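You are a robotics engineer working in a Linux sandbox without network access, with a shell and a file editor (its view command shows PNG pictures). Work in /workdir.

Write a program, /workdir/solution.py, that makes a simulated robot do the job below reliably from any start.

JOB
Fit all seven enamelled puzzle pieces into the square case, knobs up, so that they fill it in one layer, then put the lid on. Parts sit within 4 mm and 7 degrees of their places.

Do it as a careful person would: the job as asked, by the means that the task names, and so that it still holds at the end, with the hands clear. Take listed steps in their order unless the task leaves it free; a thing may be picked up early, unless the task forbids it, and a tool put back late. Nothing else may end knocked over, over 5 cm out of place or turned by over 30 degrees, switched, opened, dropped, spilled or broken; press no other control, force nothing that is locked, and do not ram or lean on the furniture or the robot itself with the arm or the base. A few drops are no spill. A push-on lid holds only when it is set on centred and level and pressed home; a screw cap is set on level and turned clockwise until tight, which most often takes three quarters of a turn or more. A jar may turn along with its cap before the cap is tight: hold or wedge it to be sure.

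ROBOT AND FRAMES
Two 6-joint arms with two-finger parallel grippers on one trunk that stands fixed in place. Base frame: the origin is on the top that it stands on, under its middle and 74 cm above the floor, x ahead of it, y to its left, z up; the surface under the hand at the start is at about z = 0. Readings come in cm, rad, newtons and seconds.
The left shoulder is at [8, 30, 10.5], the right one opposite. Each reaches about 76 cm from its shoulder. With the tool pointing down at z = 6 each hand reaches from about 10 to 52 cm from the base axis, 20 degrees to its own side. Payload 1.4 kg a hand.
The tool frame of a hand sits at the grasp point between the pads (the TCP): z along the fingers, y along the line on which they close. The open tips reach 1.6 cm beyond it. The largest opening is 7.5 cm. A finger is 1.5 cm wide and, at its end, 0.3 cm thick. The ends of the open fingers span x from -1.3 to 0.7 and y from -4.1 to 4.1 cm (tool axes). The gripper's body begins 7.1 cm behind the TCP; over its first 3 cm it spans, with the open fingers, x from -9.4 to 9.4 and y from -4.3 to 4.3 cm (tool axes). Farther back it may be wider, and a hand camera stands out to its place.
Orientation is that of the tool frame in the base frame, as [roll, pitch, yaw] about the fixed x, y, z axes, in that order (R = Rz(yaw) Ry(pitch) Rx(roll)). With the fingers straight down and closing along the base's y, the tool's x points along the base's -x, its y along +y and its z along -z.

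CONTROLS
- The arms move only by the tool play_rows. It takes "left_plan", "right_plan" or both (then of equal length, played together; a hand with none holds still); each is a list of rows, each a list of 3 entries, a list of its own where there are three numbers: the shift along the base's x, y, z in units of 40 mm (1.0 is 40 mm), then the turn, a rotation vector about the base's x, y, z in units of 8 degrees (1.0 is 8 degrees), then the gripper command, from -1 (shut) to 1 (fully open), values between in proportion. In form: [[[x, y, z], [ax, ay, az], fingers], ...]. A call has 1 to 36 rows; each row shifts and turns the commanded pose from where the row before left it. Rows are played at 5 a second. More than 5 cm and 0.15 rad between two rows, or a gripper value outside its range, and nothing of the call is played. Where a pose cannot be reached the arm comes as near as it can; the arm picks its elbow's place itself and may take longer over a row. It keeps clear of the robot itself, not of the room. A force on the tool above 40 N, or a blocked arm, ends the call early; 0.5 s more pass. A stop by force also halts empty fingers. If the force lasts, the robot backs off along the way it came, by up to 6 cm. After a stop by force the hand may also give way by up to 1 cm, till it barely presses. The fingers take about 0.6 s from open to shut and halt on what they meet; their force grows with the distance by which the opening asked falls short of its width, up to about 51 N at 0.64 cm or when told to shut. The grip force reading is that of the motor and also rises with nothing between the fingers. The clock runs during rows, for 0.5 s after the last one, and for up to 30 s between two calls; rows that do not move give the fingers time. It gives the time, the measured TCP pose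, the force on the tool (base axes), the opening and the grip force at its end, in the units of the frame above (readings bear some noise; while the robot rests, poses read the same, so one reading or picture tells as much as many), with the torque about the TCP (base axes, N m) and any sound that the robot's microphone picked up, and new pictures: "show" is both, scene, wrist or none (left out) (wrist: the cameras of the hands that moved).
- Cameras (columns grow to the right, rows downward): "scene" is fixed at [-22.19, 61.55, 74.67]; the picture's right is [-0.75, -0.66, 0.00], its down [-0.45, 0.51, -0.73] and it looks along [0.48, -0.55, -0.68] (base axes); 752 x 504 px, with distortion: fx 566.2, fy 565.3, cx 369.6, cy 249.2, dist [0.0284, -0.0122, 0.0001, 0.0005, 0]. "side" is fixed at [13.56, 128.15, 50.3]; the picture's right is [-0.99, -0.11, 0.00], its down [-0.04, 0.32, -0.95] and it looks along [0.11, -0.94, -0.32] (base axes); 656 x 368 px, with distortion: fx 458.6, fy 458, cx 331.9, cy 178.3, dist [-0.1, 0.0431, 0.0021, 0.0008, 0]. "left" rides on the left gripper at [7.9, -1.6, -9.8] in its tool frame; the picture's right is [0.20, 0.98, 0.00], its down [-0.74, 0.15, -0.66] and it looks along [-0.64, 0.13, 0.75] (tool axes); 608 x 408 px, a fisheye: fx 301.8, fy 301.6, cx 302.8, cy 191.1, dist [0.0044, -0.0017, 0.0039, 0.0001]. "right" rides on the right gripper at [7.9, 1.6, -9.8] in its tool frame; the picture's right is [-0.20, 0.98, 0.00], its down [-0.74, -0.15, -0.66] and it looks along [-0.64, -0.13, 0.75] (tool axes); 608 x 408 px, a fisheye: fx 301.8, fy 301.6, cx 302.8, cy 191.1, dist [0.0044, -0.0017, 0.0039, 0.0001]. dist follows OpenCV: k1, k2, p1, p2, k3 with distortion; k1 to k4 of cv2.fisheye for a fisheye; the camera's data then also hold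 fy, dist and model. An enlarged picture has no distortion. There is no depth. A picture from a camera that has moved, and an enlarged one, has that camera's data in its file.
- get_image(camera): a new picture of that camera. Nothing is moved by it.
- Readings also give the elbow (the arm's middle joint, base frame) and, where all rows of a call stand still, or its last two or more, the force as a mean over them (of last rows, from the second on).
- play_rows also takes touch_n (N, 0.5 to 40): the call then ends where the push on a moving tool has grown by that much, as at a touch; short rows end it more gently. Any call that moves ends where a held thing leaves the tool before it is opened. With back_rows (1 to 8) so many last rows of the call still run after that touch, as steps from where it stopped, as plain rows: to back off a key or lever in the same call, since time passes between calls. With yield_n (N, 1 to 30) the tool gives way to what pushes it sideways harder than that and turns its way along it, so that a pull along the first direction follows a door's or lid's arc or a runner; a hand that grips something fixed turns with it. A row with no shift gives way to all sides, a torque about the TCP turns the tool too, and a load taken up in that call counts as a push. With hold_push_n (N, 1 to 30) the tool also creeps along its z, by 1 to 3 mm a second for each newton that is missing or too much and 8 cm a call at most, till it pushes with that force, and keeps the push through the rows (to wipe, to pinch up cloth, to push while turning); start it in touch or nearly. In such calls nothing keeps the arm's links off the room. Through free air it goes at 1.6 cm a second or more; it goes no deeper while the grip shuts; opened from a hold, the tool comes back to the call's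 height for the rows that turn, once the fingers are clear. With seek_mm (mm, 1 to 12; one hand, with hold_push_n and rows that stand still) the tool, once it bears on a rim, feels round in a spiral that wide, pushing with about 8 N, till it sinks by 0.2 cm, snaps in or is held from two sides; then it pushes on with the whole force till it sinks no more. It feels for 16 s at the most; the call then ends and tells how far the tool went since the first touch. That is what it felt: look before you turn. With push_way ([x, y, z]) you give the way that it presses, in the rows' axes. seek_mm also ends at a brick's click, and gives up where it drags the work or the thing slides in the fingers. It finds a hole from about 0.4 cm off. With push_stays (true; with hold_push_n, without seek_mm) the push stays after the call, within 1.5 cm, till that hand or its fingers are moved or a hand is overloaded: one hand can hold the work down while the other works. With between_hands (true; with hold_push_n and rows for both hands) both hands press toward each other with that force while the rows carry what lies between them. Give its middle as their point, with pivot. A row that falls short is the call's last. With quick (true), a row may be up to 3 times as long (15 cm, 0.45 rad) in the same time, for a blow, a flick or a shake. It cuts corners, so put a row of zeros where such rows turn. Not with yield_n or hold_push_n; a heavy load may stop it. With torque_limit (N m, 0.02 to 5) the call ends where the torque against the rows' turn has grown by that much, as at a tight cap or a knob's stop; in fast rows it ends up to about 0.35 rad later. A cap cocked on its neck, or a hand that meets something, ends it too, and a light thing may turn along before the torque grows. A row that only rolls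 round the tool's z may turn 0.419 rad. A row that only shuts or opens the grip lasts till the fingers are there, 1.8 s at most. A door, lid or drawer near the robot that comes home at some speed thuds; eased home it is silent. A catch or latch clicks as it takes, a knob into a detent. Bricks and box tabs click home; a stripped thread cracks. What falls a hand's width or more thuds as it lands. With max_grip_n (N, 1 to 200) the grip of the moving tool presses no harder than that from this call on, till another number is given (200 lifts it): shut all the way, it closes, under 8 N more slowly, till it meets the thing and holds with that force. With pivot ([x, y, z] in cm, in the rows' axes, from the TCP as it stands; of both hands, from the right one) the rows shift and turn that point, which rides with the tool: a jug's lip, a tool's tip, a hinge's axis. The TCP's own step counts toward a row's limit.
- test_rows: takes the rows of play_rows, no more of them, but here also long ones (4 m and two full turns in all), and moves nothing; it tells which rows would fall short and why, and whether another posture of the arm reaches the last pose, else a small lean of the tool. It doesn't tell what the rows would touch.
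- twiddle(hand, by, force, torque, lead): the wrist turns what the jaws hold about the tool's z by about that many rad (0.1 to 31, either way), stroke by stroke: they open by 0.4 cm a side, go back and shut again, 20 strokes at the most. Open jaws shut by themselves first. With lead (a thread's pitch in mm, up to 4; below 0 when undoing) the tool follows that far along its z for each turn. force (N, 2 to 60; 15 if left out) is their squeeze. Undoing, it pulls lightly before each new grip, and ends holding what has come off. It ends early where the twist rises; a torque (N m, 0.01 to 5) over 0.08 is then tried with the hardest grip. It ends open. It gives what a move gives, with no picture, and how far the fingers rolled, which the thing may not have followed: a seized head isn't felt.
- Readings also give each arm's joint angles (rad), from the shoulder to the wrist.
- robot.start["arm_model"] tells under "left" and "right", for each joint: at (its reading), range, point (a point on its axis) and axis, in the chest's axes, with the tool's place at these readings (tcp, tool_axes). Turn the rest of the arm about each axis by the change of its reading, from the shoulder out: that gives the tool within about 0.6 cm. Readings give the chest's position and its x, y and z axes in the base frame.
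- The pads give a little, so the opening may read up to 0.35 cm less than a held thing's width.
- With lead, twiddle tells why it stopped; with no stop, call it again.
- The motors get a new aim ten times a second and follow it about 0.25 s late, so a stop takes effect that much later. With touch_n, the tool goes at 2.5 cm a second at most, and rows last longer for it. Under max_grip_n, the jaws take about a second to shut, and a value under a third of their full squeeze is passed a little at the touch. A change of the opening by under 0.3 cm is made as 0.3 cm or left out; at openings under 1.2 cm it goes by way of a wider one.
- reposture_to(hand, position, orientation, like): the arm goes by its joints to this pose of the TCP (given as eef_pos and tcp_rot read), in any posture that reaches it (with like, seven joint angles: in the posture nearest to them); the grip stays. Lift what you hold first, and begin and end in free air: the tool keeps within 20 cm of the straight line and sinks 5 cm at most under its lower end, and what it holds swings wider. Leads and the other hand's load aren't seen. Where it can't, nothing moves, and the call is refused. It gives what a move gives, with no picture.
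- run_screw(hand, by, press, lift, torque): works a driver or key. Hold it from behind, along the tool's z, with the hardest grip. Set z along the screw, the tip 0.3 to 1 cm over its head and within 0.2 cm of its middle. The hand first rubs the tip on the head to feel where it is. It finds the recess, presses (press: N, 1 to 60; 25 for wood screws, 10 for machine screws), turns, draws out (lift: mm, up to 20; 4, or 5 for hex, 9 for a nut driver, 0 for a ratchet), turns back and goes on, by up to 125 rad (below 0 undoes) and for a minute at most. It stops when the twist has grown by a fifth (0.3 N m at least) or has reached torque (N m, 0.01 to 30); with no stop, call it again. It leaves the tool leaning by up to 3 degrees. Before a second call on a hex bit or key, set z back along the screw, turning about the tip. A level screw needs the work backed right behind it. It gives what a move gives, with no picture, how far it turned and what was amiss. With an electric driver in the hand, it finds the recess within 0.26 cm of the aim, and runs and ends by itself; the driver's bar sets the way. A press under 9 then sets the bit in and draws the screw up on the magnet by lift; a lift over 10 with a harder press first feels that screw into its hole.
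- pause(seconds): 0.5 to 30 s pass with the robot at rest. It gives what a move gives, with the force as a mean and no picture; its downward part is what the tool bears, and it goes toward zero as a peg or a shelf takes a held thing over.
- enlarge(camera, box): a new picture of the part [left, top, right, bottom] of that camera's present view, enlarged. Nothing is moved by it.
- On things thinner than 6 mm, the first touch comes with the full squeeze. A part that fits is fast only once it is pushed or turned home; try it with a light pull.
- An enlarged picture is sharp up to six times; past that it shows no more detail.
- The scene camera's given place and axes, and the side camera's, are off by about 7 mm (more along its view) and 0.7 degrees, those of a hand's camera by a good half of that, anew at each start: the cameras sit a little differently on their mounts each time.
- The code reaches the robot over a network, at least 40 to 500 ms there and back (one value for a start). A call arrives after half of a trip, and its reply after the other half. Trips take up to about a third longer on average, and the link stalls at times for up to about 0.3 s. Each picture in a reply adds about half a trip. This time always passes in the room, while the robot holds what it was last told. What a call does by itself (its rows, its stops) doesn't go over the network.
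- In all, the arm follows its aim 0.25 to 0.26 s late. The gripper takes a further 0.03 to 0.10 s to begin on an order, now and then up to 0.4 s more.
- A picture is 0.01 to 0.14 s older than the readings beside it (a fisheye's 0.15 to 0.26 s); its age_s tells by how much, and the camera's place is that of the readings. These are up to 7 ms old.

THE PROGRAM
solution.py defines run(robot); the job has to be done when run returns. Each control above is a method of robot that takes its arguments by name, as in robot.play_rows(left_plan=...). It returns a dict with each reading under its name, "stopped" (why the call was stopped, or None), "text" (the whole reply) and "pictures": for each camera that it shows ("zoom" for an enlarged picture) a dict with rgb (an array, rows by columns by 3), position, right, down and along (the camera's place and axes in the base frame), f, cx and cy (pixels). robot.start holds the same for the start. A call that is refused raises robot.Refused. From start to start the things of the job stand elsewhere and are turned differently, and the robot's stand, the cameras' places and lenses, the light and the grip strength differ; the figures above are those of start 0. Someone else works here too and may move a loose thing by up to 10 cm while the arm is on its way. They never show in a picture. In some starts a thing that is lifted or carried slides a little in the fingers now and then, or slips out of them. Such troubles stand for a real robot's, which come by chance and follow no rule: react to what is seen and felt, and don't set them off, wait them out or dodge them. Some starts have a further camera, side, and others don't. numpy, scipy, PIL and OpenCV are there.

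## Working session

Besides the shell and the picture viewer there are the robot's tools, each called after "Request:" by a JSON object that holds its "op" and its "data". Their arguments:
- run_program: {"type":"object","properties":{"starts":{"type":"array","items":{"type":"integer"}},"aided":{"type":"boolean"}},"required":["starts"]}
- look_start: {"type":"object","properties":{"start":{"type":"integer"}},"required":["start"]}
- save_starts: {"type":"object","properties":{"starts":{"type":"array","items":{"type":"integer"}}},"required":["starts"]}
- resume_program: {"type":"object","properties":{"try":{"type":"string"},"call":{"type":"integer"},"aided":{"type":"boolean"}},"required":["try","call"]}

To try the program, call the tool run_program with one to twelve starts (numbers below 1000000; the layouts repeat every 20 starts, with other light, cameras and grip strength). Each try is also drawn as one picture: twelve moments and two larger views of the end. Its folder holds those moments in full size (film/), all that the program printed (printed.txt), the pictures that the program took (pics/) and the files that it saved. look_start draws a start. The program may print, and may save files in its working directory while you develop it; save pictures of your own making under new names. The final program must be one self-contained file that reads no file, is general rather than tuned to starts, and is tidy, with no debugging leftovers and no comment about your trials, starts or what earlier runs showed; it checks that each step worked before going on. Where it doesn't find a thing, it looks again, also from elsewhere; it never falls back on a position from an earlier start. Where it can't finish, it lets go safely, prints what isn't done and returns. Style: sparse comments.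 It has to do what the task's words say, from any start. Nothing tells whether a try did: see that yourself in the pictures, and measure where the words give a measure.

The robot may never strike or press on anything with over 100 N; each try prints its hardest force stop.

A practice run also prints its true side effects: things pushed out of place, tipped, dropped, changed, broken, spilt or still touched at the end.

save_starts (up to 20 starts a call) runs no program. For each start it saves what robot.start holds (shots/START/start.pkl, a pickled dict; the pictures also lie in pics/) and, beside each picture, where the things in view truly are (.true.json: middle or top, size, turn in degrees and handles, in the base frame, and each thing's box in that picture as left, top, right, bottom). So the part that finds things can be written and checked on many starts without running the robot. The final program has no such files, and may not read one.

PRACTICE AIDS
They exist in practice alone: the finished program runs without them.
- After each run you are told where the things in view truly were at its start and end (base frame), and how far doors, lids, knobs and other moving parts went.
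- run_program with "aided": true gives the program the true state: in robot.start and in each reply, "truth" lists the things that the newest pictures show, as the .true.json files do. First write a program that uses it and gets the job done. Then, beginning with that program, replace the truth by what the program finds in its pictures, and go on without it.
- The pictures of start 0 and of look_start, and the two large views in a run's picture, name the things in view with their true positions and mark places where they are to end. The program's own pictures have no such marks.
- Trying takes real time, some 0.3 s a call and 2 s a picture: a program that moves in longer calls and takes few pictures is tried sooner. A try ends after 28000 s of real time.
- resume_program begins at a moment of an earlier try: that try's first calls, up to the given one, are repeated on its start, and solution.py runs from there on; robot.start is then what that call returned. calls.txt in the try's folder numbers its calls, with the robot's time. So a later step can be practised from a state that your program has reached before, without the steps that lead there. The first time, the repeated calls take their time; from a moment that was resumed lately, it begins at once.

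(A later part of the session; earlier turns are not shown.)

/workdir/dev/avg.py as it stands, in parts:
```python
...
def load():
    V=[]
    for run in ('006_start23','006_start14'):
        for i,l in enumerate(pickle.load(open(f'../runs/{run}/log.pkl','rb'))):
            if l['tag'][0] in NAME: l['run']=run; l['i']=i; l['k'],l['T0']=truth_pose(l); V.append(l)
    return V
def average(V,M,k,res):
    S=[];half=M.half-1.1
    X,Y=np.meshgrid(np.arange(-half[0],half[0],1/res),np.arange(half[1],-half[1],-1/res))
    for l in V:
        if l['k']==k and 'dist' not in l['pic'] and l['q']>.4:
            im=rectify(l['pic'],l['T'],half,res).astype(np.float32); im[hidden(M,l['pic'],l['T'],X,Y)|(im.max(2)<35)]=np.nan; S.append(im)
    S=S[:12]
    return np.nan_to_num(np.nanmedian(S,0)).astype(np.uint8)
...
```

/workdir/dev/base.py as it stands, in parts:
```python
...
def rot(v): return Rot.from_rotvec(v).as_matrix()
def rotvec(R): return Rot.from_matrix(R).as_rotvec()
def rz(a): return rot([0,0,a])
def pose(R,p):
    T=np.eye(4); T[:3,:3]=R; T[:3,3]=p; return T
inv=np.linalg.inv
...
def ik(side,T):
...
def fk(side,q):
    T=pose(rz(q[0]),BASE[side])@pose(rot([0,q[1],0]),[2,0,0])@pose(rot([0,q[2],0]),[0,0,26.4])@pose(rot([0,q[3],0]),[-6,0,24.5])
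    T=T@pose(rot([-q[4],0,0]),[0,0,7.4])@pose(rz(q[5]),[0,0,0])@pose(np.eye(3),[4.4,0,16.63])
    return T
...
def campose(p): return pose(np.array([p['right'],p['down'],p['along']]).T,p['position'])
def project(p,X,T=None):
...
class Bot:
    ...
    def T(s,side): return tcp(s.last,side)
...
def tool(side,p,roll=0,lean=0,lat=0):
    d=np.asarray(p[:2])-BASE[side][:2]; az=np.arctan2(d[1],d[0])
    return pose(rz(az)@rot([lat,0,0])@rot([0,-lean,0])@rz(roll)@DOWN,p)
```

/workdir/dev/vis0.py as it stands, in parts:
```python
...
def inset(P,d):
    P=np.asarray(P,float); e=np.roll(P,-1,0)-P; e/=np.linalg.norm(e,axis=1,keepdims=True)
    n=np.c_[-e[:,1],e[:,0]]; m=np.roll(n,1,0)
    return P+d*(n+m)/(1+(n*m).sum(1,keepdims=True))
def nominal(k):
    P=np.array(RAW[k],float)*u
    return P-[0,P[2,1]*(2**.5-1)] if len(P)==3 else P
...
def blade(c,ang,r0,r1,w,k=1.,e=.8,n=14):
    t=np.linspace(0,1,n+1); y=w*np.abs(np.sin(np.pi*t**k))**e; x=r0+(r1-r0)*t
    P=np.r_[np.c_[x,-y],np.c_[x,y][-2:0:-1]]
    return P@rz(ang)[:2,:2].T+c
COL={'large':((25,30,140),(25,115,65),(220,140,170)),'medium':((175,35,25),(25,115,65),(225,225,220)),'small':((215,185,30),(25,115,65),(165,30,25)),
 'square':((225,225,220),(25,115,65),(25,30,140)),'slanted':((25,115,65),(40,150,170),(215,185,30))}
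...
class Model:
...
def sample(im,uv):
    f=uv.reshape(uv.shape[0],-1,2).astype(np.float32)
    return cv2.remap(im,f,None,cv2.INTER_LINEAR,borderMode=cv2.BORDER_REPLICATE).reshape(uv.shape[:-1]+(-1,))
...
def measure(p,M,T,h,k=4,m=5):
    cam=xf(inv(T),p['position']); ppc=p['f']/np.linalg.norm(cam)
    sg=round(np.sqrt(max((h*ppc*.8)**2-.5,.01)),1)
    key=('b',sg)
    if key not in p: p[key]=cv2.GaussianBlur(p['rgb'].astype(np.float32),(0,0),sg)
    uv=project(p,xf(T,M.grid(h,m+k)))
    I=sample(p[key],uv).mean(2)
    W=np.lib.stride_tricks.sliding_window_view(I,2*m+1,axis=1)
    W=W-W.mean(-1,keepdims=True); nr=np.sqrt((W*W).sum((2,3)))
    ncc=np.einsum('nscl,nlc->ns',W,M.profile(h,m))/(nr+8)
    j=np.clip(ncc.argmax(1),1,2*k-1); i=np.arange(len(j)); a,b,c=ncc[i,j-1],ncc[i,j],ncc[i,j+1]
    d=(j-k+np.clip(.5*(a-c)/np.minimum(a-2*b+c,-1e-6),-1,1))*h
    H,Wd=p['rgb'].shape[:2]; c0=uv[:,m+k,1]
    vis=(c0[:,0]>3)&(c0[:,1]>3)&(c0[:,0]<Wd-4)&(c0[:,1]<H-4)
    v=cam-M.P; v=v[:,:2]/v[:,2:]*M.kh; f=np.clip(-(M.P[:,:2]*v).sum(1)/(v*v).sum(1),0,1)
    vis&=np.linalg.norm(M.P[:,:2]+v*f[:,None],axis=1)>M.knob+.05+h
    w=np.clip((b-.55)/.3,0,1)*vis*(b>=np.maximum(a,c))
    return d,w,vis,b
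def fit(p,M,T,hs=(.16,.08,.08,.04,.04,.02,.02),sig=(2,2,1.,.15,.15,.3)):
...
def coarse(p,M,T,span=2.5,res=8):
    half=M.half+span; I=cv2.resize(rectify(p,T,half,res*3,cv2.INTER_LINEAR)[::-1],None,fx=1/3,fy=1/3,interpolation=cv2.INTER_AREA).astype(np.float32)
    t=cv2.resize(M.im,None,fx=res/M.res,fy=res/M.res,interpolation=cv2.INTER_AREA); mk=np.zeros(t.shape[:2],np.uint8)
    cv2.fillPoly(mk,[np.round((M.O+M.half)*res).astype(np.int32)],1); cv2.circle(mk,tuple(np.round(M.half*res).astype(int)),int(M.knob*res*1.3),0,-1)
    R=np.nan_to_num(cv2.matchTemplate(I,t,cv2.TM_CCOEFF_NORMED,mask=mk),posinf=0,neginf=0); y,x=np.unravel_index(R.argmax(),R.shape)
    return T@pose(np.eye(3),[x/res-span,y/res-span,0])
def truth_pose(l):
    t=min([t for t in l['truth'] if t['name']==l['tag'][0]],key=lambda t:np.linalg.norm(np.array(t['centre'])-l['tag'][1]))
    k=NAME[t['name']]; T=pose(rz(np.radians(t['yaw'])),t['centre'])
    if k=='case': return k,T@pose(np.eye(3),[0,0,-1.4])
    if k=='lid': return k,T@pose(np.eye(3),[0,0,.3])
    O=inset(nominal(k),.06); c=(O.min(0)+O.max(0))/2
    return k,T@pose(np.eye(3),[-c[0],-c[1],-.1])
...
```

View /tmp/a.jpg

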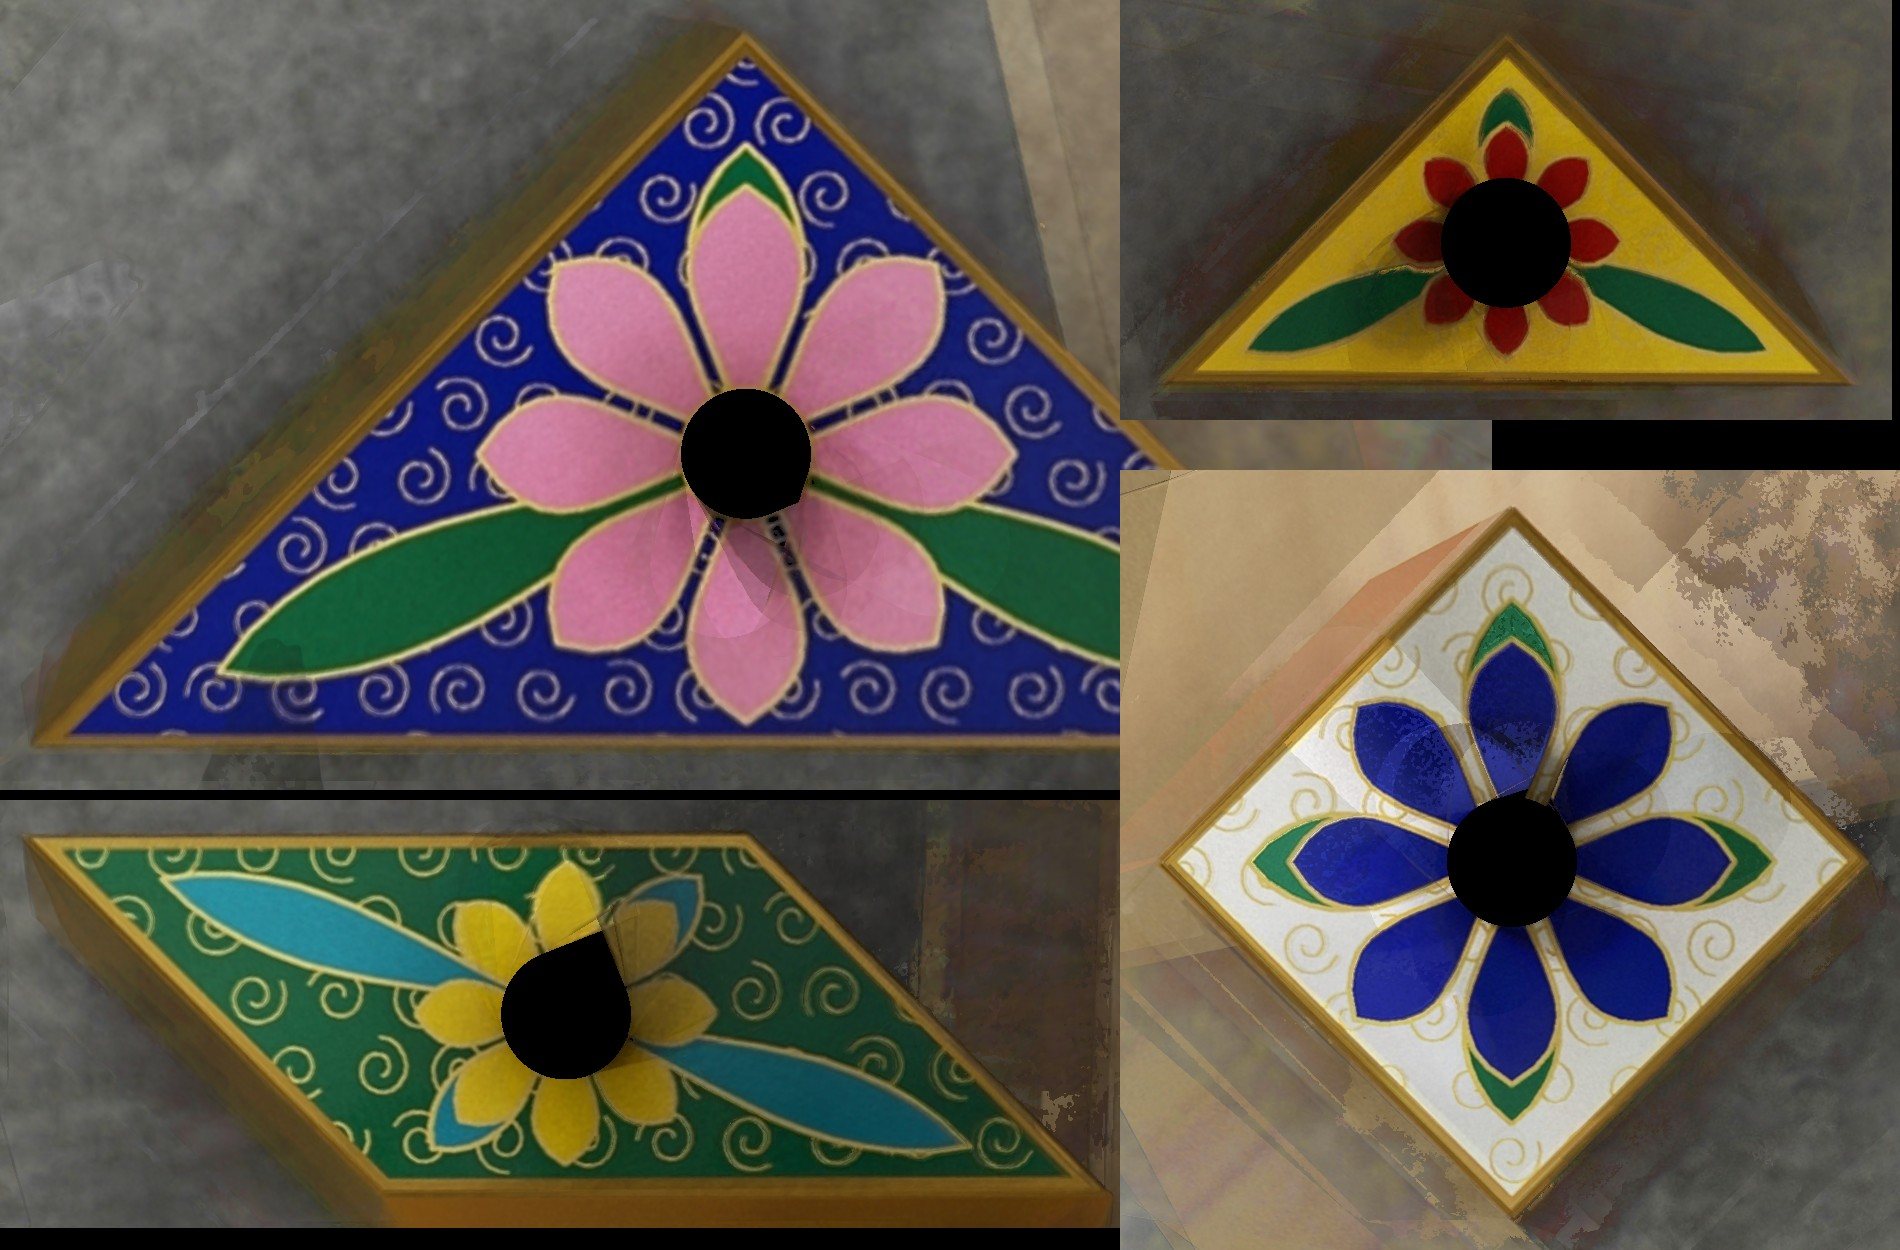

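View /workdir/dev/tex_lid.png

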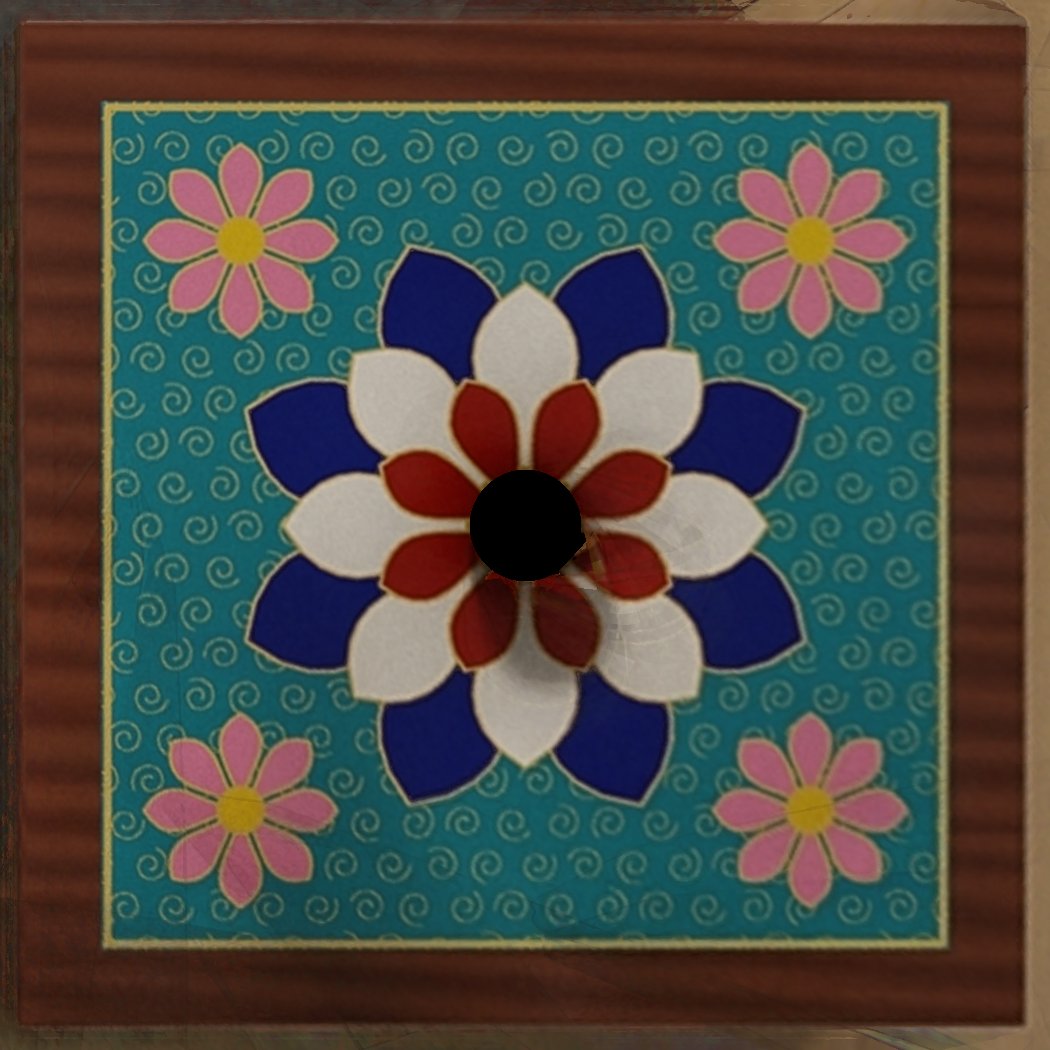

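```bash
cd /workdir/dev; cat > fitpar.py <<'EOF'
from avg import *
from scipy.optimize import least_squares
cv2.setNumThreads(1)
V=[l for l in load() if l['k']!='case' and 'dist' not in l['pic']]
PS=pickle.load(open('poses.pkl','rb'))
for l in V: l['T']=PS[l['run'],l['i']]
INR={'large':2.922,'medium':2.049,'small':1.431,'square':2.486,'slanted':1.74}
sq=np.array([(-1,-1),(1,-1),(1,1),(-1,1.)])
def groups(k):
    if k=='lid':
        G={'blue':[([0,0],np.radians(22.5+45*i),1) for i in range(8)],'white':[([0,0],np.radians(45*i),1) for i in range(8)],'red':[([0,0],np.radians(22.5+45*i),1) for i in range(8)],
           'pink':[(c*CP[0],np.radians(45*i),1) for c in sq for i in range(8)]}
        return G
    O=inset(nominal(k),.06); r=np.hypot(*O.T)
    G={}
    for v in O: G.setdefault('leafL' if np.hypot(*v)>r.mean()+.01 else 'leafS',[]).append(([0,0],np.arctan2(v[1],v[0]),np.hypot(*v)))
    G['petal']=[([0,0],np.radians(45*i),INR[k]) for i in range(8)]
    return G
CP=[4.73]
PAR={}
for k in INR:
    for g in groups(k): PAR[k,g]=[0,.91,.2,2,.8] if g=='petal' else [.1,.74,.24*INR[k]/groups(k)[g][0][2],1.2,.8]
PAR.update({('lid','blue'):[0,4.95,1.1,2,.8],('lid','white'):[0,4,.88,2,.8],('lid','red'):[0,2.55,.55,2,.8],('lid','pink'):[0,1.6,.33,2,.8]})
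LC={'blue':(25,30,140),'white':(225,225,220),'red':(165,30,25),'pink':(220,140,170)}
def build(k):
    tags=[]
    if k=='lid': O=sq*8.35; base=(110,45,30); S=[(sq*6.93,(30,135,150),0)]; kn=.95
    else: O=inset(nominal(k),.06); base=BRASS; S=[(inset(O,.12),COL[k][0],0)]; kn=.62
    tags.append(None)
    for g,items in groups(k).items():
        r0,r1,w,kk,e=PAR[k,g]
        for c,a,s in items:
            S.append((blade(c,a,r0*s,r1*s,w*s,kk,e,24),LC[g] if k=='lid' else COL[k][2 if g=='petal' else 1],1)); tags.append((g,c,a,s))
    if k=='lid':
        S.insert(1,(sq*6.92,(30,135,150),1)); tags.insert(1,None)
        for c in sq*CP[0]: S.append((c+.4*np.c_[np.cos(np.arange(12)*np.pi/6),np.sin(np.arange(12)*np.pi/6)],(215,185,30),0)); tags.append(None)
    M=Model(O,base,S,kn,ds=.15); M.tags=tags
    return M
def dist(par,xy):
    B=blade([0,0],0,*par,n=60)[:61]*[1,-1]; a,b=B[:-1],B[1:]; t=b-a
    q=np.c_[xy[:,0],np.abs(xy[:,1])][:,None]-a; f=np.clip((q*t).sum(-1)/(t*t).sum(-1),0,1)
    d=np.linalg.norm(q-f[...,None]*t,axis=-1); j=d.argmin(1); i=np.arange(len(j))
    return d[i,j]*np.sign(t[j,0]*q[i,j,1]-t[j,1]*q[i,j,0])
if __name__=='__main__':
  for k in list(INR)+['lid']:
    Vk=[l for l in V if l['k']==k][:10]
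    for it in range(4):
        M=build(k); pts={g:[] for g in groups(k)}; bord=[]
        for l in Vk:
            p=dict(l['pic'])
            l['T'],l['q'],_=fit(p,M,l['T'],hs=(.04,.02))
            d,w,vis,b=measure(p,M,l['T'],.04 if it<2 else .02)
            Q=(M.P+M.N*d[:,None])[:,:2]
            bord+=list(d[(M.J==0)&(w>.5)])
            for q,j in zip(Q[w>.5],M.J[w>.5]):
                if M.tags[j]: g,c,a,s=M.tags[j]; pts[g].append((q-c)@rz(a)[:2,:2]/s)
        for g in pts:
            xy=np.array(pts[g])[:1500]; s=groups(k)[g][0][2]; p0=np.array(PAR[k,g])
            f=lambda x:np.r_[dist(x,xy)*s,(x-p0)*[.3,0,0,.1,.1]]
            R=least_squares(f,p0,loss='soft_l1',f_scale=.01); PAR[k,g]=R.x
            if it==3: print(k,g,R.x.round(3),'abs',(R.x[:3]*s).round(3),'mad',np.median(np.abs(R.fun)).round(4),len(xy))
    print(k,np.round([l['q'] for l in Vk],2),'border',np.median(bord).round(4) if bord else '')
    cv2.imwrite(f'tex_{k}.png',average(Vk,M,k,100)[...,::-1])
  pickle.dump(PAR,open('par.pkl','wb'))
EOF
time python3 fitpar.py
```

```text
large leafL [0.012 0.746 0.073 1.569 0.793] abs [0.09  5.694 0.56 ] mad 0.0025 889
large leafS [0.15  0.735 0.17  0.598 0.524] abs [0.621 3.037 0.701] mad 0.0041 147
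large petal [-0.031  0.919  0.2    1.954  0.801] abs [-0.092  2.685  0.583] mad 0.0039 1500
large [0.86 0.86 0.86 0.85 0.9  0.88 0.89 0.89] border -0.0018
medium leafL [-0.032  0.761  0.077  1.716  0.789] abs [-0.173  4.076  0.411] mad 0.0031 438
medium leafS [-0.099  0.754  0.141  1.816  0.648] abs [-0.287  2.186  0.408] mad 0.0024 118
medium petal [0.096 0.885 0.188 1.673 0.757] abs [0.197 1.813 0.386] mad 0.0041 1500
medium [0.79 0.75 0.78 0.79 0.87 0.77 0.8  0.83] border 0.0168
small leafL [0.062 0.762 0.078 1.472 0.697] abs [0.23  2.851 0.293] mad 0.0022 619
small leafS [0.174 0.762 0.146 1.207 0.715] abs [0.352 1.542 0.296] mad 0.0014 186
small petal [0.023 0.817 0.171 1.858 0.804] abs [0.033 1.169 0.245] mad 0.0018 1067
small [0.98 1.   0.9  0.37 1.   0.92 1.   0.89 0.99 1.  ] border -0.0015
square leafS [0.226 0.742 0.139 0.981 0.737] abs [0.793 2.61  0.49 ] mad 0.0023 684
square petal [0.032 0.883 0.185 1.908 0.702] abs [0.08  2.195 0.46 ] mad 0.0027 1500
square [0.75 0.92 0.99 1.   0.77 0.91 0.99 1.  ] border -0.0028
slanted leafS [0.269 0.744 0.148 0.806 0.565] abs [0.668 1.849 0.368] mad 0.0084 382
slanted leafL [0.019 0.754 0.065 1.552 0.792] abs [0.103 4.174 0.359] mad 0.0077 515
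slanted petal [0.044 0.849 0.18  1.868 0.769] abs [0.077 1.477 0.313] mad 0.0041 1224
slanted [0.83 0.85 0.88 0.83 0.86 0.89 0.88 0.84] border -0.0014
lid blue [0.293 4.998 1.041 1.916 0.841] abs [0.293 4.998 1.041] mad 0.005 1419
lid white [0.118 4.017 0.859 1.874 0.823] abs [0.118 4.017 0.859] mad 0.0045 1500
lid red [-0.171  2.604  0.548  2.073  0.824] abs [-0.171  2.604  0.548] mad 0.0026 1500
lid pink [-0.129  1.617  0.348  2.202  0.866] abs [-0.129  1.617  0.348] mad 0.0033 1500
lid [0.64 0.64 0.59 0.6  0.61 0.54 0.66 0.59 0.66 0.57] border 
real	1m54.595s
user	1m11.318s
sys	0m43.261s
```

```bash
cd /workdir/dev; export MALLOC_MMAP_THRESHOLD_=1000000000 MALLOC_TRIM_THRESHOLD_=2000000000 OPENBLAS_NUM_THREADS=1; cat > edge.py <<'EOF'
import fitpar
from fitpar import *
PAR.update(pickle.load(open('par.pkl','rb')))
strips=[]
for k in list(INR)+['lid']:
    M=build(k); rows=[]
    for l in [l for l in V if l['k']==k][:8]:
        p=dict(l['pic']); T,q,_=fit(p,M,l['T'],hs=(.04,.02,.02,.02))
        cam=xf(inv(T),p['position'])
        for a,b in zip(M.O,np.roll(M.O,-1,0)):
            t=(b-a)/np.linalg.norm(b-a); n=np.array([t[1],-t[0]])
            if (cam[:2]-a)@n>-1: continue
            s=np.arange(-.3,.2,.002) if k!='lid' else np.arange(-1.7,.3,.008)
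            P=a+(b-a)*np.linspace(.2,.8,60)[:,None,None]+n*s[None,:,None]
            I=np.median(sample(p['rgb'].astype(np.float32),project(p,xf(T,np.dstack([P,0*P[...,0]])))),0)
            rows.append(np.repeat(I[None],20,0))
    im=np.vstack(rows[:14]); im=np.vstack([im,np.zeros((280-len(im),250,3))]).astype(np.uint8)
    im=np.ascontiguousarray(im)
    for x in ((90,150) if k!='lid' else (212,)): im[::4,x]=(0,255,255)
    strips.append(np.hstack([im,np.zeros((280,10,3),np.uint8)]))
cv2.imwrite('/tmp/a.png',np.hstack(strips)[...,::-1])
EOF
time python3 edge.py
```

```text
real	0m5.518s
user	0m4.417s
sys	0m1.030s
```

View /tmp/a.png

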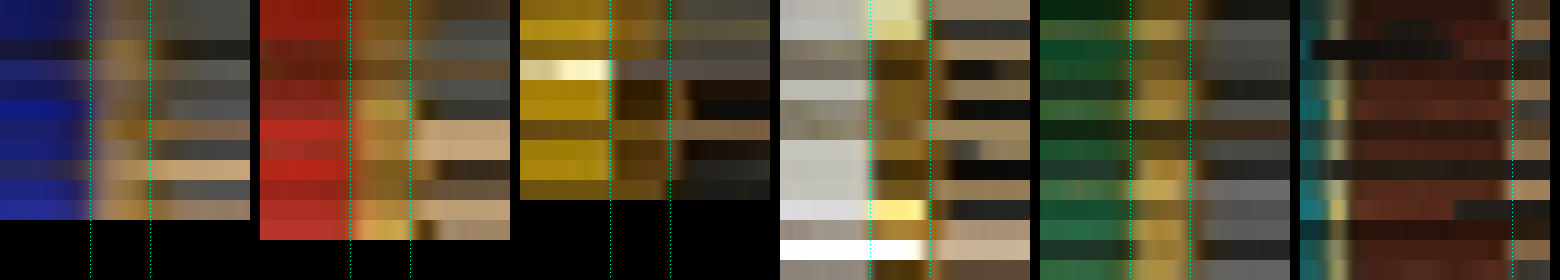

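```bash
cd /workdir/dev; cat > exp2.py <<'EOF'

def run(robot):
    b=Bot(robot)
    try: work(robot,b)
    finally: pickle.dump(b.log,open('log.pkl','wb'))
def work(robot,b):
    def both(Ts):
        qa={k:ik(k,b.T(k)) for k in Ts}; qb={k:ik(k,Ts[k]) for k in Ts}
        n=int(max(np.abs(qa[k]-qb[k]).sum() for k in Ts)/0.11)+2
        n=min(n,34); plans={}
        for k in Ts:
            Q=[fk(k,qa[k]+(qb[k]-qa[k])*i/n) for i in range(n+1)]
            plans[k+'_plan']=[[((B[:3,3]-A[:3,3])/4).tolist(),(np.degrees(rotvec(B[:3,:3]@A[:3,:3].T))/8).tolist(),-.6] for A,B in zip(Q,Q[1:])]+[[[0,0,0],[0,0,0],-.6]]*2
        b.last=robot.play_rows(**plans,show='wrist')
        if b.last['stopped'] or 'reach' in b.last['text']: print('STOP',b.last['stopped'],[l for l in b.last['text'].split('\n') if 'reach' in l])
        for k in Ts: b.log.append(dict(side=k,tag=('scan',),pic=b.last['pictures'][k],read={a:v for a,v in b.last.items() if a not in('pictures','text')},truth=b.last['truth']))
    for x,y,roll in ((38,30,0),(38,30,70),(26,30,0),(24,30,100),(24,30,0),(24,30,-100),(26,16,-10),(36,16,-20),(26,30,0)):
        both({k:tool(k,[x,y*s,14],np.radians(roll*s),.1) for k,s in(('left',1),('right',-1))})
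    r=robot.get_image(camera='scene'); P=r['pictures']['scene']
    b.log.append(dict(side='scene',tag=('scene',),pic=P,truth=r['truth']))
    for t in r['truth']:
        if 'board' in t['name'] or 'petal' in t['name']: continue
        c=t['centre']; rad=t['size'][0]*.7+2
        uv=project(P,[[c[0]+rad*np.cos(a),c[1]+rad*np.sin(a),2.6] for a in np.arange(0,6.3,.4)])
        box=np.r_[np.maximum(uv.min(0),0),np.minimum(uv.max(0),[752,504])]
        if box[2]-box[0]<20 or box[3]-box[1]<20: continue
        z=robot.enlarge(camera='scene',box=[int(v) for v in box])
        b.log.append(dict(side='scene',tag=(t['name'],c),pic=z['pictures']['zoom'],truth=r['truth']))
EOF
cat base.py exp2.py > ../solution.py
```

```text
(no output)
```

Request:
{"op": "run_program", "data": {"starts": [104,105,107,108,111,102], "aided": true}}

```text
start 104: the program ran to its end; ended at 45 s after 19 calls; force stops 0; side effects: none; picture: runs/007_start104/film.png
truly, at the start (base frame, cm): square case middle [29.8, -21.1, 1.4], turned -94.0 degrees; large triangle middle [36.5, 5.1, 2.6], turned 39.0 degrees; large triangle middle [29.0, 19.1, 2.6], turned 21.0 degrees; medium triangle middle [44.0, -4.5, 2.6], turned 1.0 degrees; square block middle [50.2, 16.3, 2.3], turned 151.0 degrees; slanted block middle [24.4, -2.9, 2.6], turned -85.0 degrees; small triangle middle [6.7, -51.2, 1.7], turned -157.0 degrees; small triangle middle [25.4, -61.3, 2.6], turned -140.0 degrees; enamelled lid middle [46.5, -57.4, 3.3], turned -86.0 degrees; lid board middle [36.7, -49.6, 0.5], turned -92.0 degrees; puzzle board middle [35.2, 5.4, 0.5], turned -87.0 degrees
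truly, at the end (base frame, cm): square case middle [29.8, -21.1, 1.4], turned -94.0 degrees; large triangle middle [36.5, 5.1, 2.6], turned 39.0 degrees; large triangle middle [29.0, 19.1, 2.6], turned 21.0 degrees; medium triangle middle [44.0, -4.5, 2.6], turned 1.0 degrees; square block middle [50.2, 16.3, 2.3], turned 151.0 degrees; slanted block middle [24.4, -2.9, 2.6], turned -85.0 degrees; small triangle middle [6.7, -51.2, 1.7], turned -157.0 degrees; small triangle middle [25.4, -61.3, 2.6], turned -140.0 degrees; enamelled lid middle [46.5, -57.4, 3.3], turned -86.0 degrees; lid board middle [36.7, -49.6, 0.5], turned -92.0 degrees; puzzle board middle [35.2, 5.4, 0.5], turned -87.0 degrees

start 105: the program ran to its end; ended at 51 s after 19 calls; force stops 0; side effects: none; picture: runs/007_start105/film.png
truly, at the start (base frame, cm): square case middle [43.3, 9.6, 1.4], turned -96.0 degrees; large triangle middle [37.6, 35.3, 2.6], turned 39.0 degrees; large triangle middle [23.0, 52.3, 1.7], turned -107.0 degrees; medium triangle middle [45.1, 25.7, 2.6], turned 1.0 degrees; square block middle [50.7, 44.4, 2.4], turned 80.0 degrees; slanted block middle [25.5, 27.2, 2.6], turned -85.0 degrees; small triangle middle [22.3, -14.1, 2.0], turned 162.0 degrees; small triangle middle [28.3, -31.2, 2.0], turned 86.0 degrees; enamelled lid middle [44.6, -10.8, 3.5], turned 180.0 degrees; puzzle board middle [36.3, 35.6, 0.5], turned -87.0 degrees; lid board middle [38.1, -15.7, 0.5], turned -92.0 degrees
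truly, at the end (base frame, cm): square case middle [43.3, 9.6, 1.4], turned -96.0 degrees; large triangle middle [37.6, 35.3, 2.6], turned 39.0 degrees; large triangle middle [23.0, 52.3, 1.7], turned -107.0 degrees; medium triangle middle [45.1, 25.7, 2.6], turned 1.0 degrees; square block middle [50.7, 44.4, 2.4], turned 80.0 degrees; slanted block middle [25.5, 27.2, 2.6], turned -85.0 degrees; small triangle middle [22.3, -14.1, 2.0], turned 162.0 degrees; small triangle middle [28.3, -31.2, 2.0], turned 86.0 degrees; enamelled lid middle [44.6, -10.8, 3.5], turned 180.0 degrees; puzzle board middle [36.3, 35.6, 0.5], turned -87.0 degrees; lid board middle [38.1, -15.7, 0.5], turned -92.0 degrees

start 107: the program ran to its end; ended at 52 s after 19 calls; force stops 0; side effects: none; picture: runs/007_start107/film.png
truly, at the start (base frame, cm): square case middle [27.8, 20.3, 1.4], turned -95.0 degrees; large triangle middle [26.7, 44.6, 2.6], turned 36.0 degrees; large triangle middle [11.8, 60.8, 2.3], turned -159.0 degrees; medium triangle middle [33.7, 34.6, 2.6], turned -2.0 degrees; square block middle [40.7, 54.5, 2.3], turned 10.0 degrees; slanted block middle [14.2, 37.3, 2.6], turned -88.0 degrees; small triangle middle [20.3, -14.7, 2.6], turned 48.0 degrees; small triangle middle [0.4, -13.5, 1.7], turned 140.0 degrees; enamelled lid middle [36.9, -10.9, 3.5], turned -81.0 degrees; puzzle board middle [25.5, 45.0, 0.5], turned -90.0 degrees; lid board middle [29.6, -11.7, 0.5], turned -81.0 degrees
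truly, at the end (base frame, cm): square case middle [27.8, 20.3, 1.4], turned -95.0 degrees; large triangle middle [26.7, 44.6, 2.6], turned 36.0 degrees; large triangle middle [11.8, 60.8, 2.3], turned -159.0 degrees; medium triangle middle [33.7, 34.6, 2.6], turned -2.0 degrees; square block middle [40.7, 54.5, 2.3], turned 10.0 degrees; slanted block middle [14.2, 37.3, 2.6], turned -88.0 degrees; small triangle middle [20.3, -14.7, 2.6], turned 48.0 degrees; small triangle middle [0.4, -13.5, 1.7], turned 140.0 degrees; enamelled lid middle [36.9, -10.9, 3.5], turned -81.0 degrees; puzzle board middle [25.5, 45.0, 0.5], turned -90.0 degrees; lid board middle [29.6, -11.7, 0.5], turned -81.0 degrees

start 108: the program ran to its end; ended at 44 s after 19 calls; force stops 0; side effects: none; picture: runs/007_start108/film.png
truly, at the start (base frame, cm): square case middle [36.4, 19.2, 1.4], turned 13.0 degrees; large triangle middle [39.5, 51.3, 2.6], turned 101.0 degrees; large triangle middle [23.3, 60.4, 2.3], turned -5.0 degrees; medium triangle middle [44.5, 34.2, 2.6], turned -3.0 degrees; square block middle [50.9, 58.3, 2.5], turned 115.0 degrees; slanted block middle [25.0, 37.1, 2.6], turned -89.0 degrees; small triangle middle [26.7, -12.5, 2.6], turned -163.0 degrees; small triangle middle [9.1, -12.2, 1.7], turned -147.0 degrees; enamelled lid middle [46.9, -13.6, 3.5], turned 153.0 degrees; puzzle board middle [36.4, 44.7, 0.5], turned -91.0 degrees; lid board middle [38.7, -13.0, 0.5], turned -87.0 degrees
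truly, at the end (base frame, cm): square case middle [36.4, 19.2, 1.4], turned 13.0 degrees; large triangle middle [39.5, 51.3, 2.6], turned 101.0 degrees; large triangle middle [23.3, 60.4, 2.3], turned -5.0 degrees; medium triangle middle [44.5, 34.2, 2.6], turned -3.0 degrees; square block middle [50.9, 58.3, 2.5], turned 115.0 degrees; slanted block middle [25.0, 37.1, 2.6], turned -89.0 degrees; small triangle middle [26.7, -12.5, 2.6], turned -163.0 degrees; small triangle middle [9.1, -12.2, 1.7], turned -147.0 degrees; enamelled lid middle [46.9, -13.6, 3.5], turned 153.0 degrees; puzzle board middle [36.4, 44.7, 0.5], turned -91.0 degrees; lid board middle [38.7, -13.0, 0.5], turned -87.0 degrees

start 111: the program ran to its end; ended at 52 s after 19 calls; force stops 0; side effects: none; picture: runs/007_start111/film.png
truly, at the start (base frame, cm): square case middle [43.1, -20.1, 1.4], turned 172.0 degrees; large triangle middle [35.1, 12.7, 2.6], turned 88.0 degrees; large triangle middle [20.8, 19.0, 2.5], turned -21.0 degrees; medium triangle middle [50.7, -0.5, 2.3], turned 94.0 degrees; square block middle [50.7, 14.6, 2.4], turned 0.0 degrees; slanted block middle [24.2, -2.7, 2.6], turned -88.0 degrees; small triangle middle [21.8, -39.7, 2.6], turned 176.0 degrees; small triangle middle [8.9, -55.3, 1.7], turned -123.0 degrees; enamelled lid middle [39.1, -42.4, 3.5], turned -170.0 degrees; lid board middle [34.7, -46.7, 0.5], turned -94.0 degrees; puzzle board middle [35.5, 5.0, 0.5], turned -90.0 degrees
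truly, at the end (base frame, cm): square case middle [43.1, -20.1, 1.4], turned 172.0 degrees; large triangle middle [35.1, 12.7, 2.6], turned 88.0 degrees; large triangle middle [20.8, 19.0, 2.5], turned -21.0 degrees; medium triangle middle [50.7, -0.5, 2.3], turned 94.0 degrees; square block middle [50.7, 14.6, 2.4], turned 0.0 degrees; slanted block middle [24.2, -2.7, 2.6], turned -88.0 degrees; small triangle middle [21.8, -39.7, 2.6], turned 176.0 degrees; small triangle middle [8.9, -55.3, 1.7], turned -123.0 degrees; enamelled lid middle [39.1, -42.4, 3.5], turned -170.0 degrees; lid board middle [34.7, -46.7, 0.5], turned -94.0 degrees; puzzle board middle [35.5, 5.0, 0.5], turned -90.0 degrees

start 102: the program ran to its end; ended at 47 s after 19 calls; force stops 0; side effects: none; picture: runs/007_start102/film.png
truly, at the start (base frame, cm): square case middle [30.1, -9.6, 1.4], turned -88.0 degrees; large triangle middle [36.7, 14.6, 2.6], turned 36.0 degrees; large triangle middle [24.8, 27.8, 2.6], turned -6.0 degrees; medium triangle middle [43.7, 4.6, 2.6], turned -2.0 degrees; square block middle [49.5, 30.2, 2.3], turned -35.0 degrees; slanted block middle [24.2, 7.3, 2.6], turned -88.0 degrees; small triangle middle [24.4, -30.1, 2.6], turned 28.0 degrees; small triangle middle [13.0, -40.5, 1.7], turned -64.0 degrees; enamelled lid middle [44.8, -40.5, 3.5], turned 152.0 degrees; lid board middle [38.0, -34.2, 0.5], turned -92.0 degrees; puzzle board middle [35.5, 15.0, 0.5], turned -90.0 degrees
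truly, at the end (base frame, cm): square case middle [30.1, -9.6, 1.4], turned -88.0 degrees; large triangle middle [36.7, 14.6, 2.6], turned 36.0 degrees; large triangle middle [24.8, 27.8, 2.6], turned -6.0 degrees; medium triangle middle [43.7, 4.6, 2.6], turned -2.0 degrees; square block middle [49.5, 30.2, 2.3], turned -35.0 degrees; slanted block middle [24.2, 7.3, 2.6], turned -88.0 degrees; small triangle middle [24.4, -30.1, 2.6], turned 28.0 degrees; small triangle middle [13.0, -40.5, 1.7], turned -64.0 degrees; enamelled lid middle [44.8, -40.5, 3.5], turned 152.0 degrees; lid board middle [38.0, -34.2, 0.5], turned -92.0 degrees; puzzle board middle [35.5, 15.0, 0.5], turned -90.0 degrees
```

```bash
cd /workdir/dev; python3 - <<'EOF'
from base import *
L=pickle.load(open('../runs/007_start107/log.pkl','rb'))
ims=[cv2.resize(l['pic']['rgb'],(380,255),interpolation=cv2.INTER_AREA) for l in L[:16]]
ims=ims[0::2]+ims[1::2]
cv2.imwrite('/tmp/a.jpg',np.vstack([np.hstack(ims[i*4:i*4+4]) for i in range(4)])[...,::-1],[1,88])
EOF
```

```text
(no output)
```

View /tmp/a.jpg

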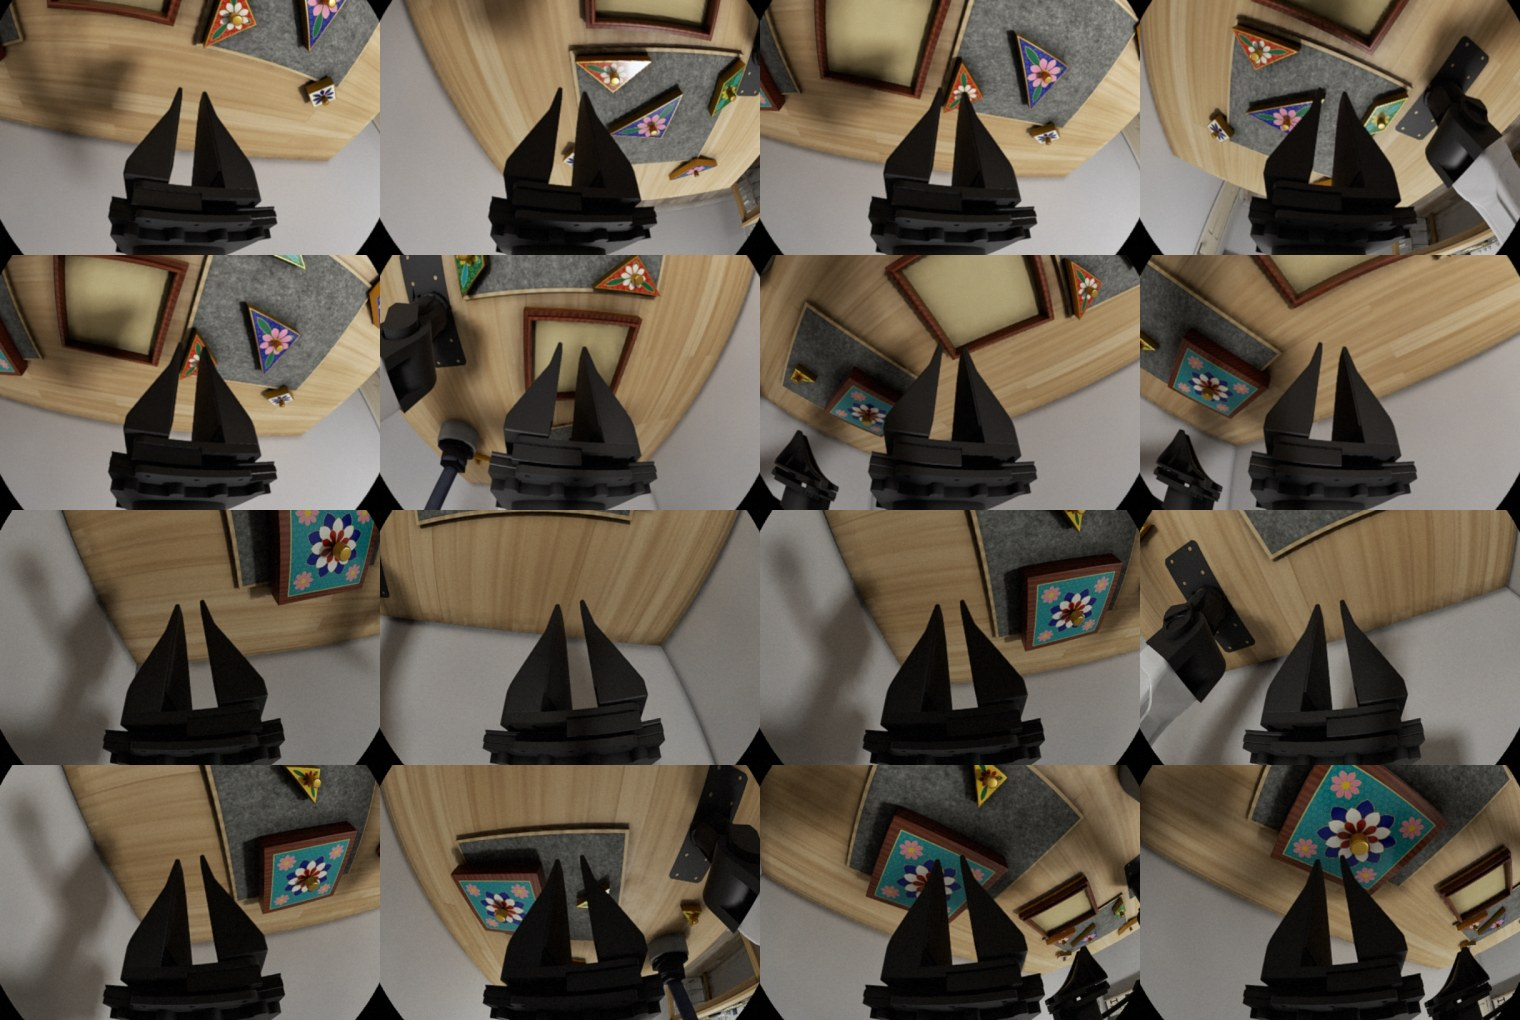

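```bash
cd /workdir/dev; cat > env.sh <<'EOF'
export MALLOC_MMAP_THRESHOLD_=1000000000 MALLOC_TRIM_THRESHOLD_=2000000000 OPENBLAS_NUM_THREADS=1
cd /workdir/dev
EOF
. ./env.sh; cat > scale.py <<'EOF'
from fitpar import *
import glob
PAR.update(pickle.load(open('par.pkl','rb')))
Ms={k:build(k) for k in list(INR)+['lid']}
out={k:[] for k in Ms}; CAM={}
for f in sorted(glob.glob('../runs/007_*/log.pkl')):
    L=[l for l in pickle.load(open(f,'rb')) if l['side']=='scene' and l['tag'][0] in NAME and l['tag'][0]!='square case']
    obs=[]
    for l in L:
        k,T0=truth_pose(l); t=[t for t in l['truth'] if t['centre']==l['tag'][1]][0]
        if t['tilt']: continue
        p=l['pic']; M=Ms[k]
        T,q,_=fit(p,M,coarse(p,M,T0),hs=(.16,.08,.04,.04,.02,.02,.02),sig=(5,5,5,.01,.01,.1))
        if q>.45: obs.append((k,T0,xf(inv(campose(p)),T[:3,3]),q))
    C0=campose(L[0]['pic'])
    def res(x):
        C=C0@pose(rot(x[3:6]),x[:3]); r=[x[:3]/[.7,.7,1.2],x[3:6]/.012]
        for k,T0,c,q in obs:
            v=xf(inv(C),T0[:3,3]); r.append((v[:2]-c[:2]/c[2]*v[2])/(.05 if k!='lid' else .15))
        return np.concatenate(r)
    R=least_squares(res,np.zeros(6)); C=C0@pose(rot(R.x[3:6]),R.x[:3]); CAM[f]=C
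    print(f[-16:-8],len(obs),R.x.round(3),np.abs(R.fun[6:]).max().round(1),[(k,round(float(xf(inv(C),T0[:3,3])[2]/c[2]),4)) for k,T0,c,q in obs])
    for k,T0,c,q in obs: out[k].append(xf(inv(C),T0[:3,3])[2]/c[2])
for k in out: print(k,np.round(np.median(out[k]),4) if out[k] else None,np.round(np.std(out[k]),4))
pickle.dump(CAM,open('scenecam.pkl','wb'))
ims=[]
for f in sorted(glob.glob('../runs/007_*/log.pkl')):
    for l in pickle.load(open(f,'rb')):
        if l['side']=='scene' and l['tag'][0]=='square case': ims.append(cv2.resize(l['pic']['rgb'],(627,420)))
cv2.imwrite('/tmp/a.jpg',np.vstack([np.hstack(ims[i*3:i*3+3]) for i in range(2)])[...,::-1],[1,90])
EOF
time python3 scale.py
```

```text
start102 6 [ 0.011  0.025  1.308  0.005  0.003 -0.005] 0.8 [('large', 0.9807), ('large', 0.9799), ('medium', 0.9712), ('small', 0.9708), ('small', 0.9713), ('lid', 0.9917)]
start104 5 [-0.866  0.637 -0.378  0.01   0.013  0.007] 0.8 [('large', 0.9834), ('large', 0.9839), ('slanted', 0.9774), ('small', 0.9704), ('small', 0.9695)]
start105 4 [-0.228 -0.198 -0.35   0.014 -0.002 -0.002] 0.9 [('large', 0.9841), ('large', 0.9845), ('medium', 0.9741), ('slanted', 0.9761)]
start107 6 [ 0.136  0.271  0.76  -0.008 -0.001 -0.011] 0.9 [('large', 0.9824), ('medium', 0.9737), ('slanted', 0.9769), ('small', 0.9706), ('small', 0.9718), ('lid', 0.9937)]
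start108 6 [ 0.144  0.457  0.943 -0.001  0.002 -0.001] 0.8 [('large', 0.9849), ('medium', 0.9742), ('slanted', 0.9789), ('small', 0.9685), ('small', 0.9706), ('lid', 0.9931)]
start111 5 [-0.014  0.292 -1.104  0.     0.003  0.009] 0.7 [('large', 0.9809), ('slanted', 0.9751), ('small', 0.97), ('small', 0.9673), ('lid', 0.9921)]
large 0.9834 0.0017
medium 0.9739 0.0012
small 0.9705 0.0013
square None nan
slanted 0.9769 0.0013
lid 0.9926 0.0008
real	0m12.937s
user	0m10.406s
sys	0m2.486s
```

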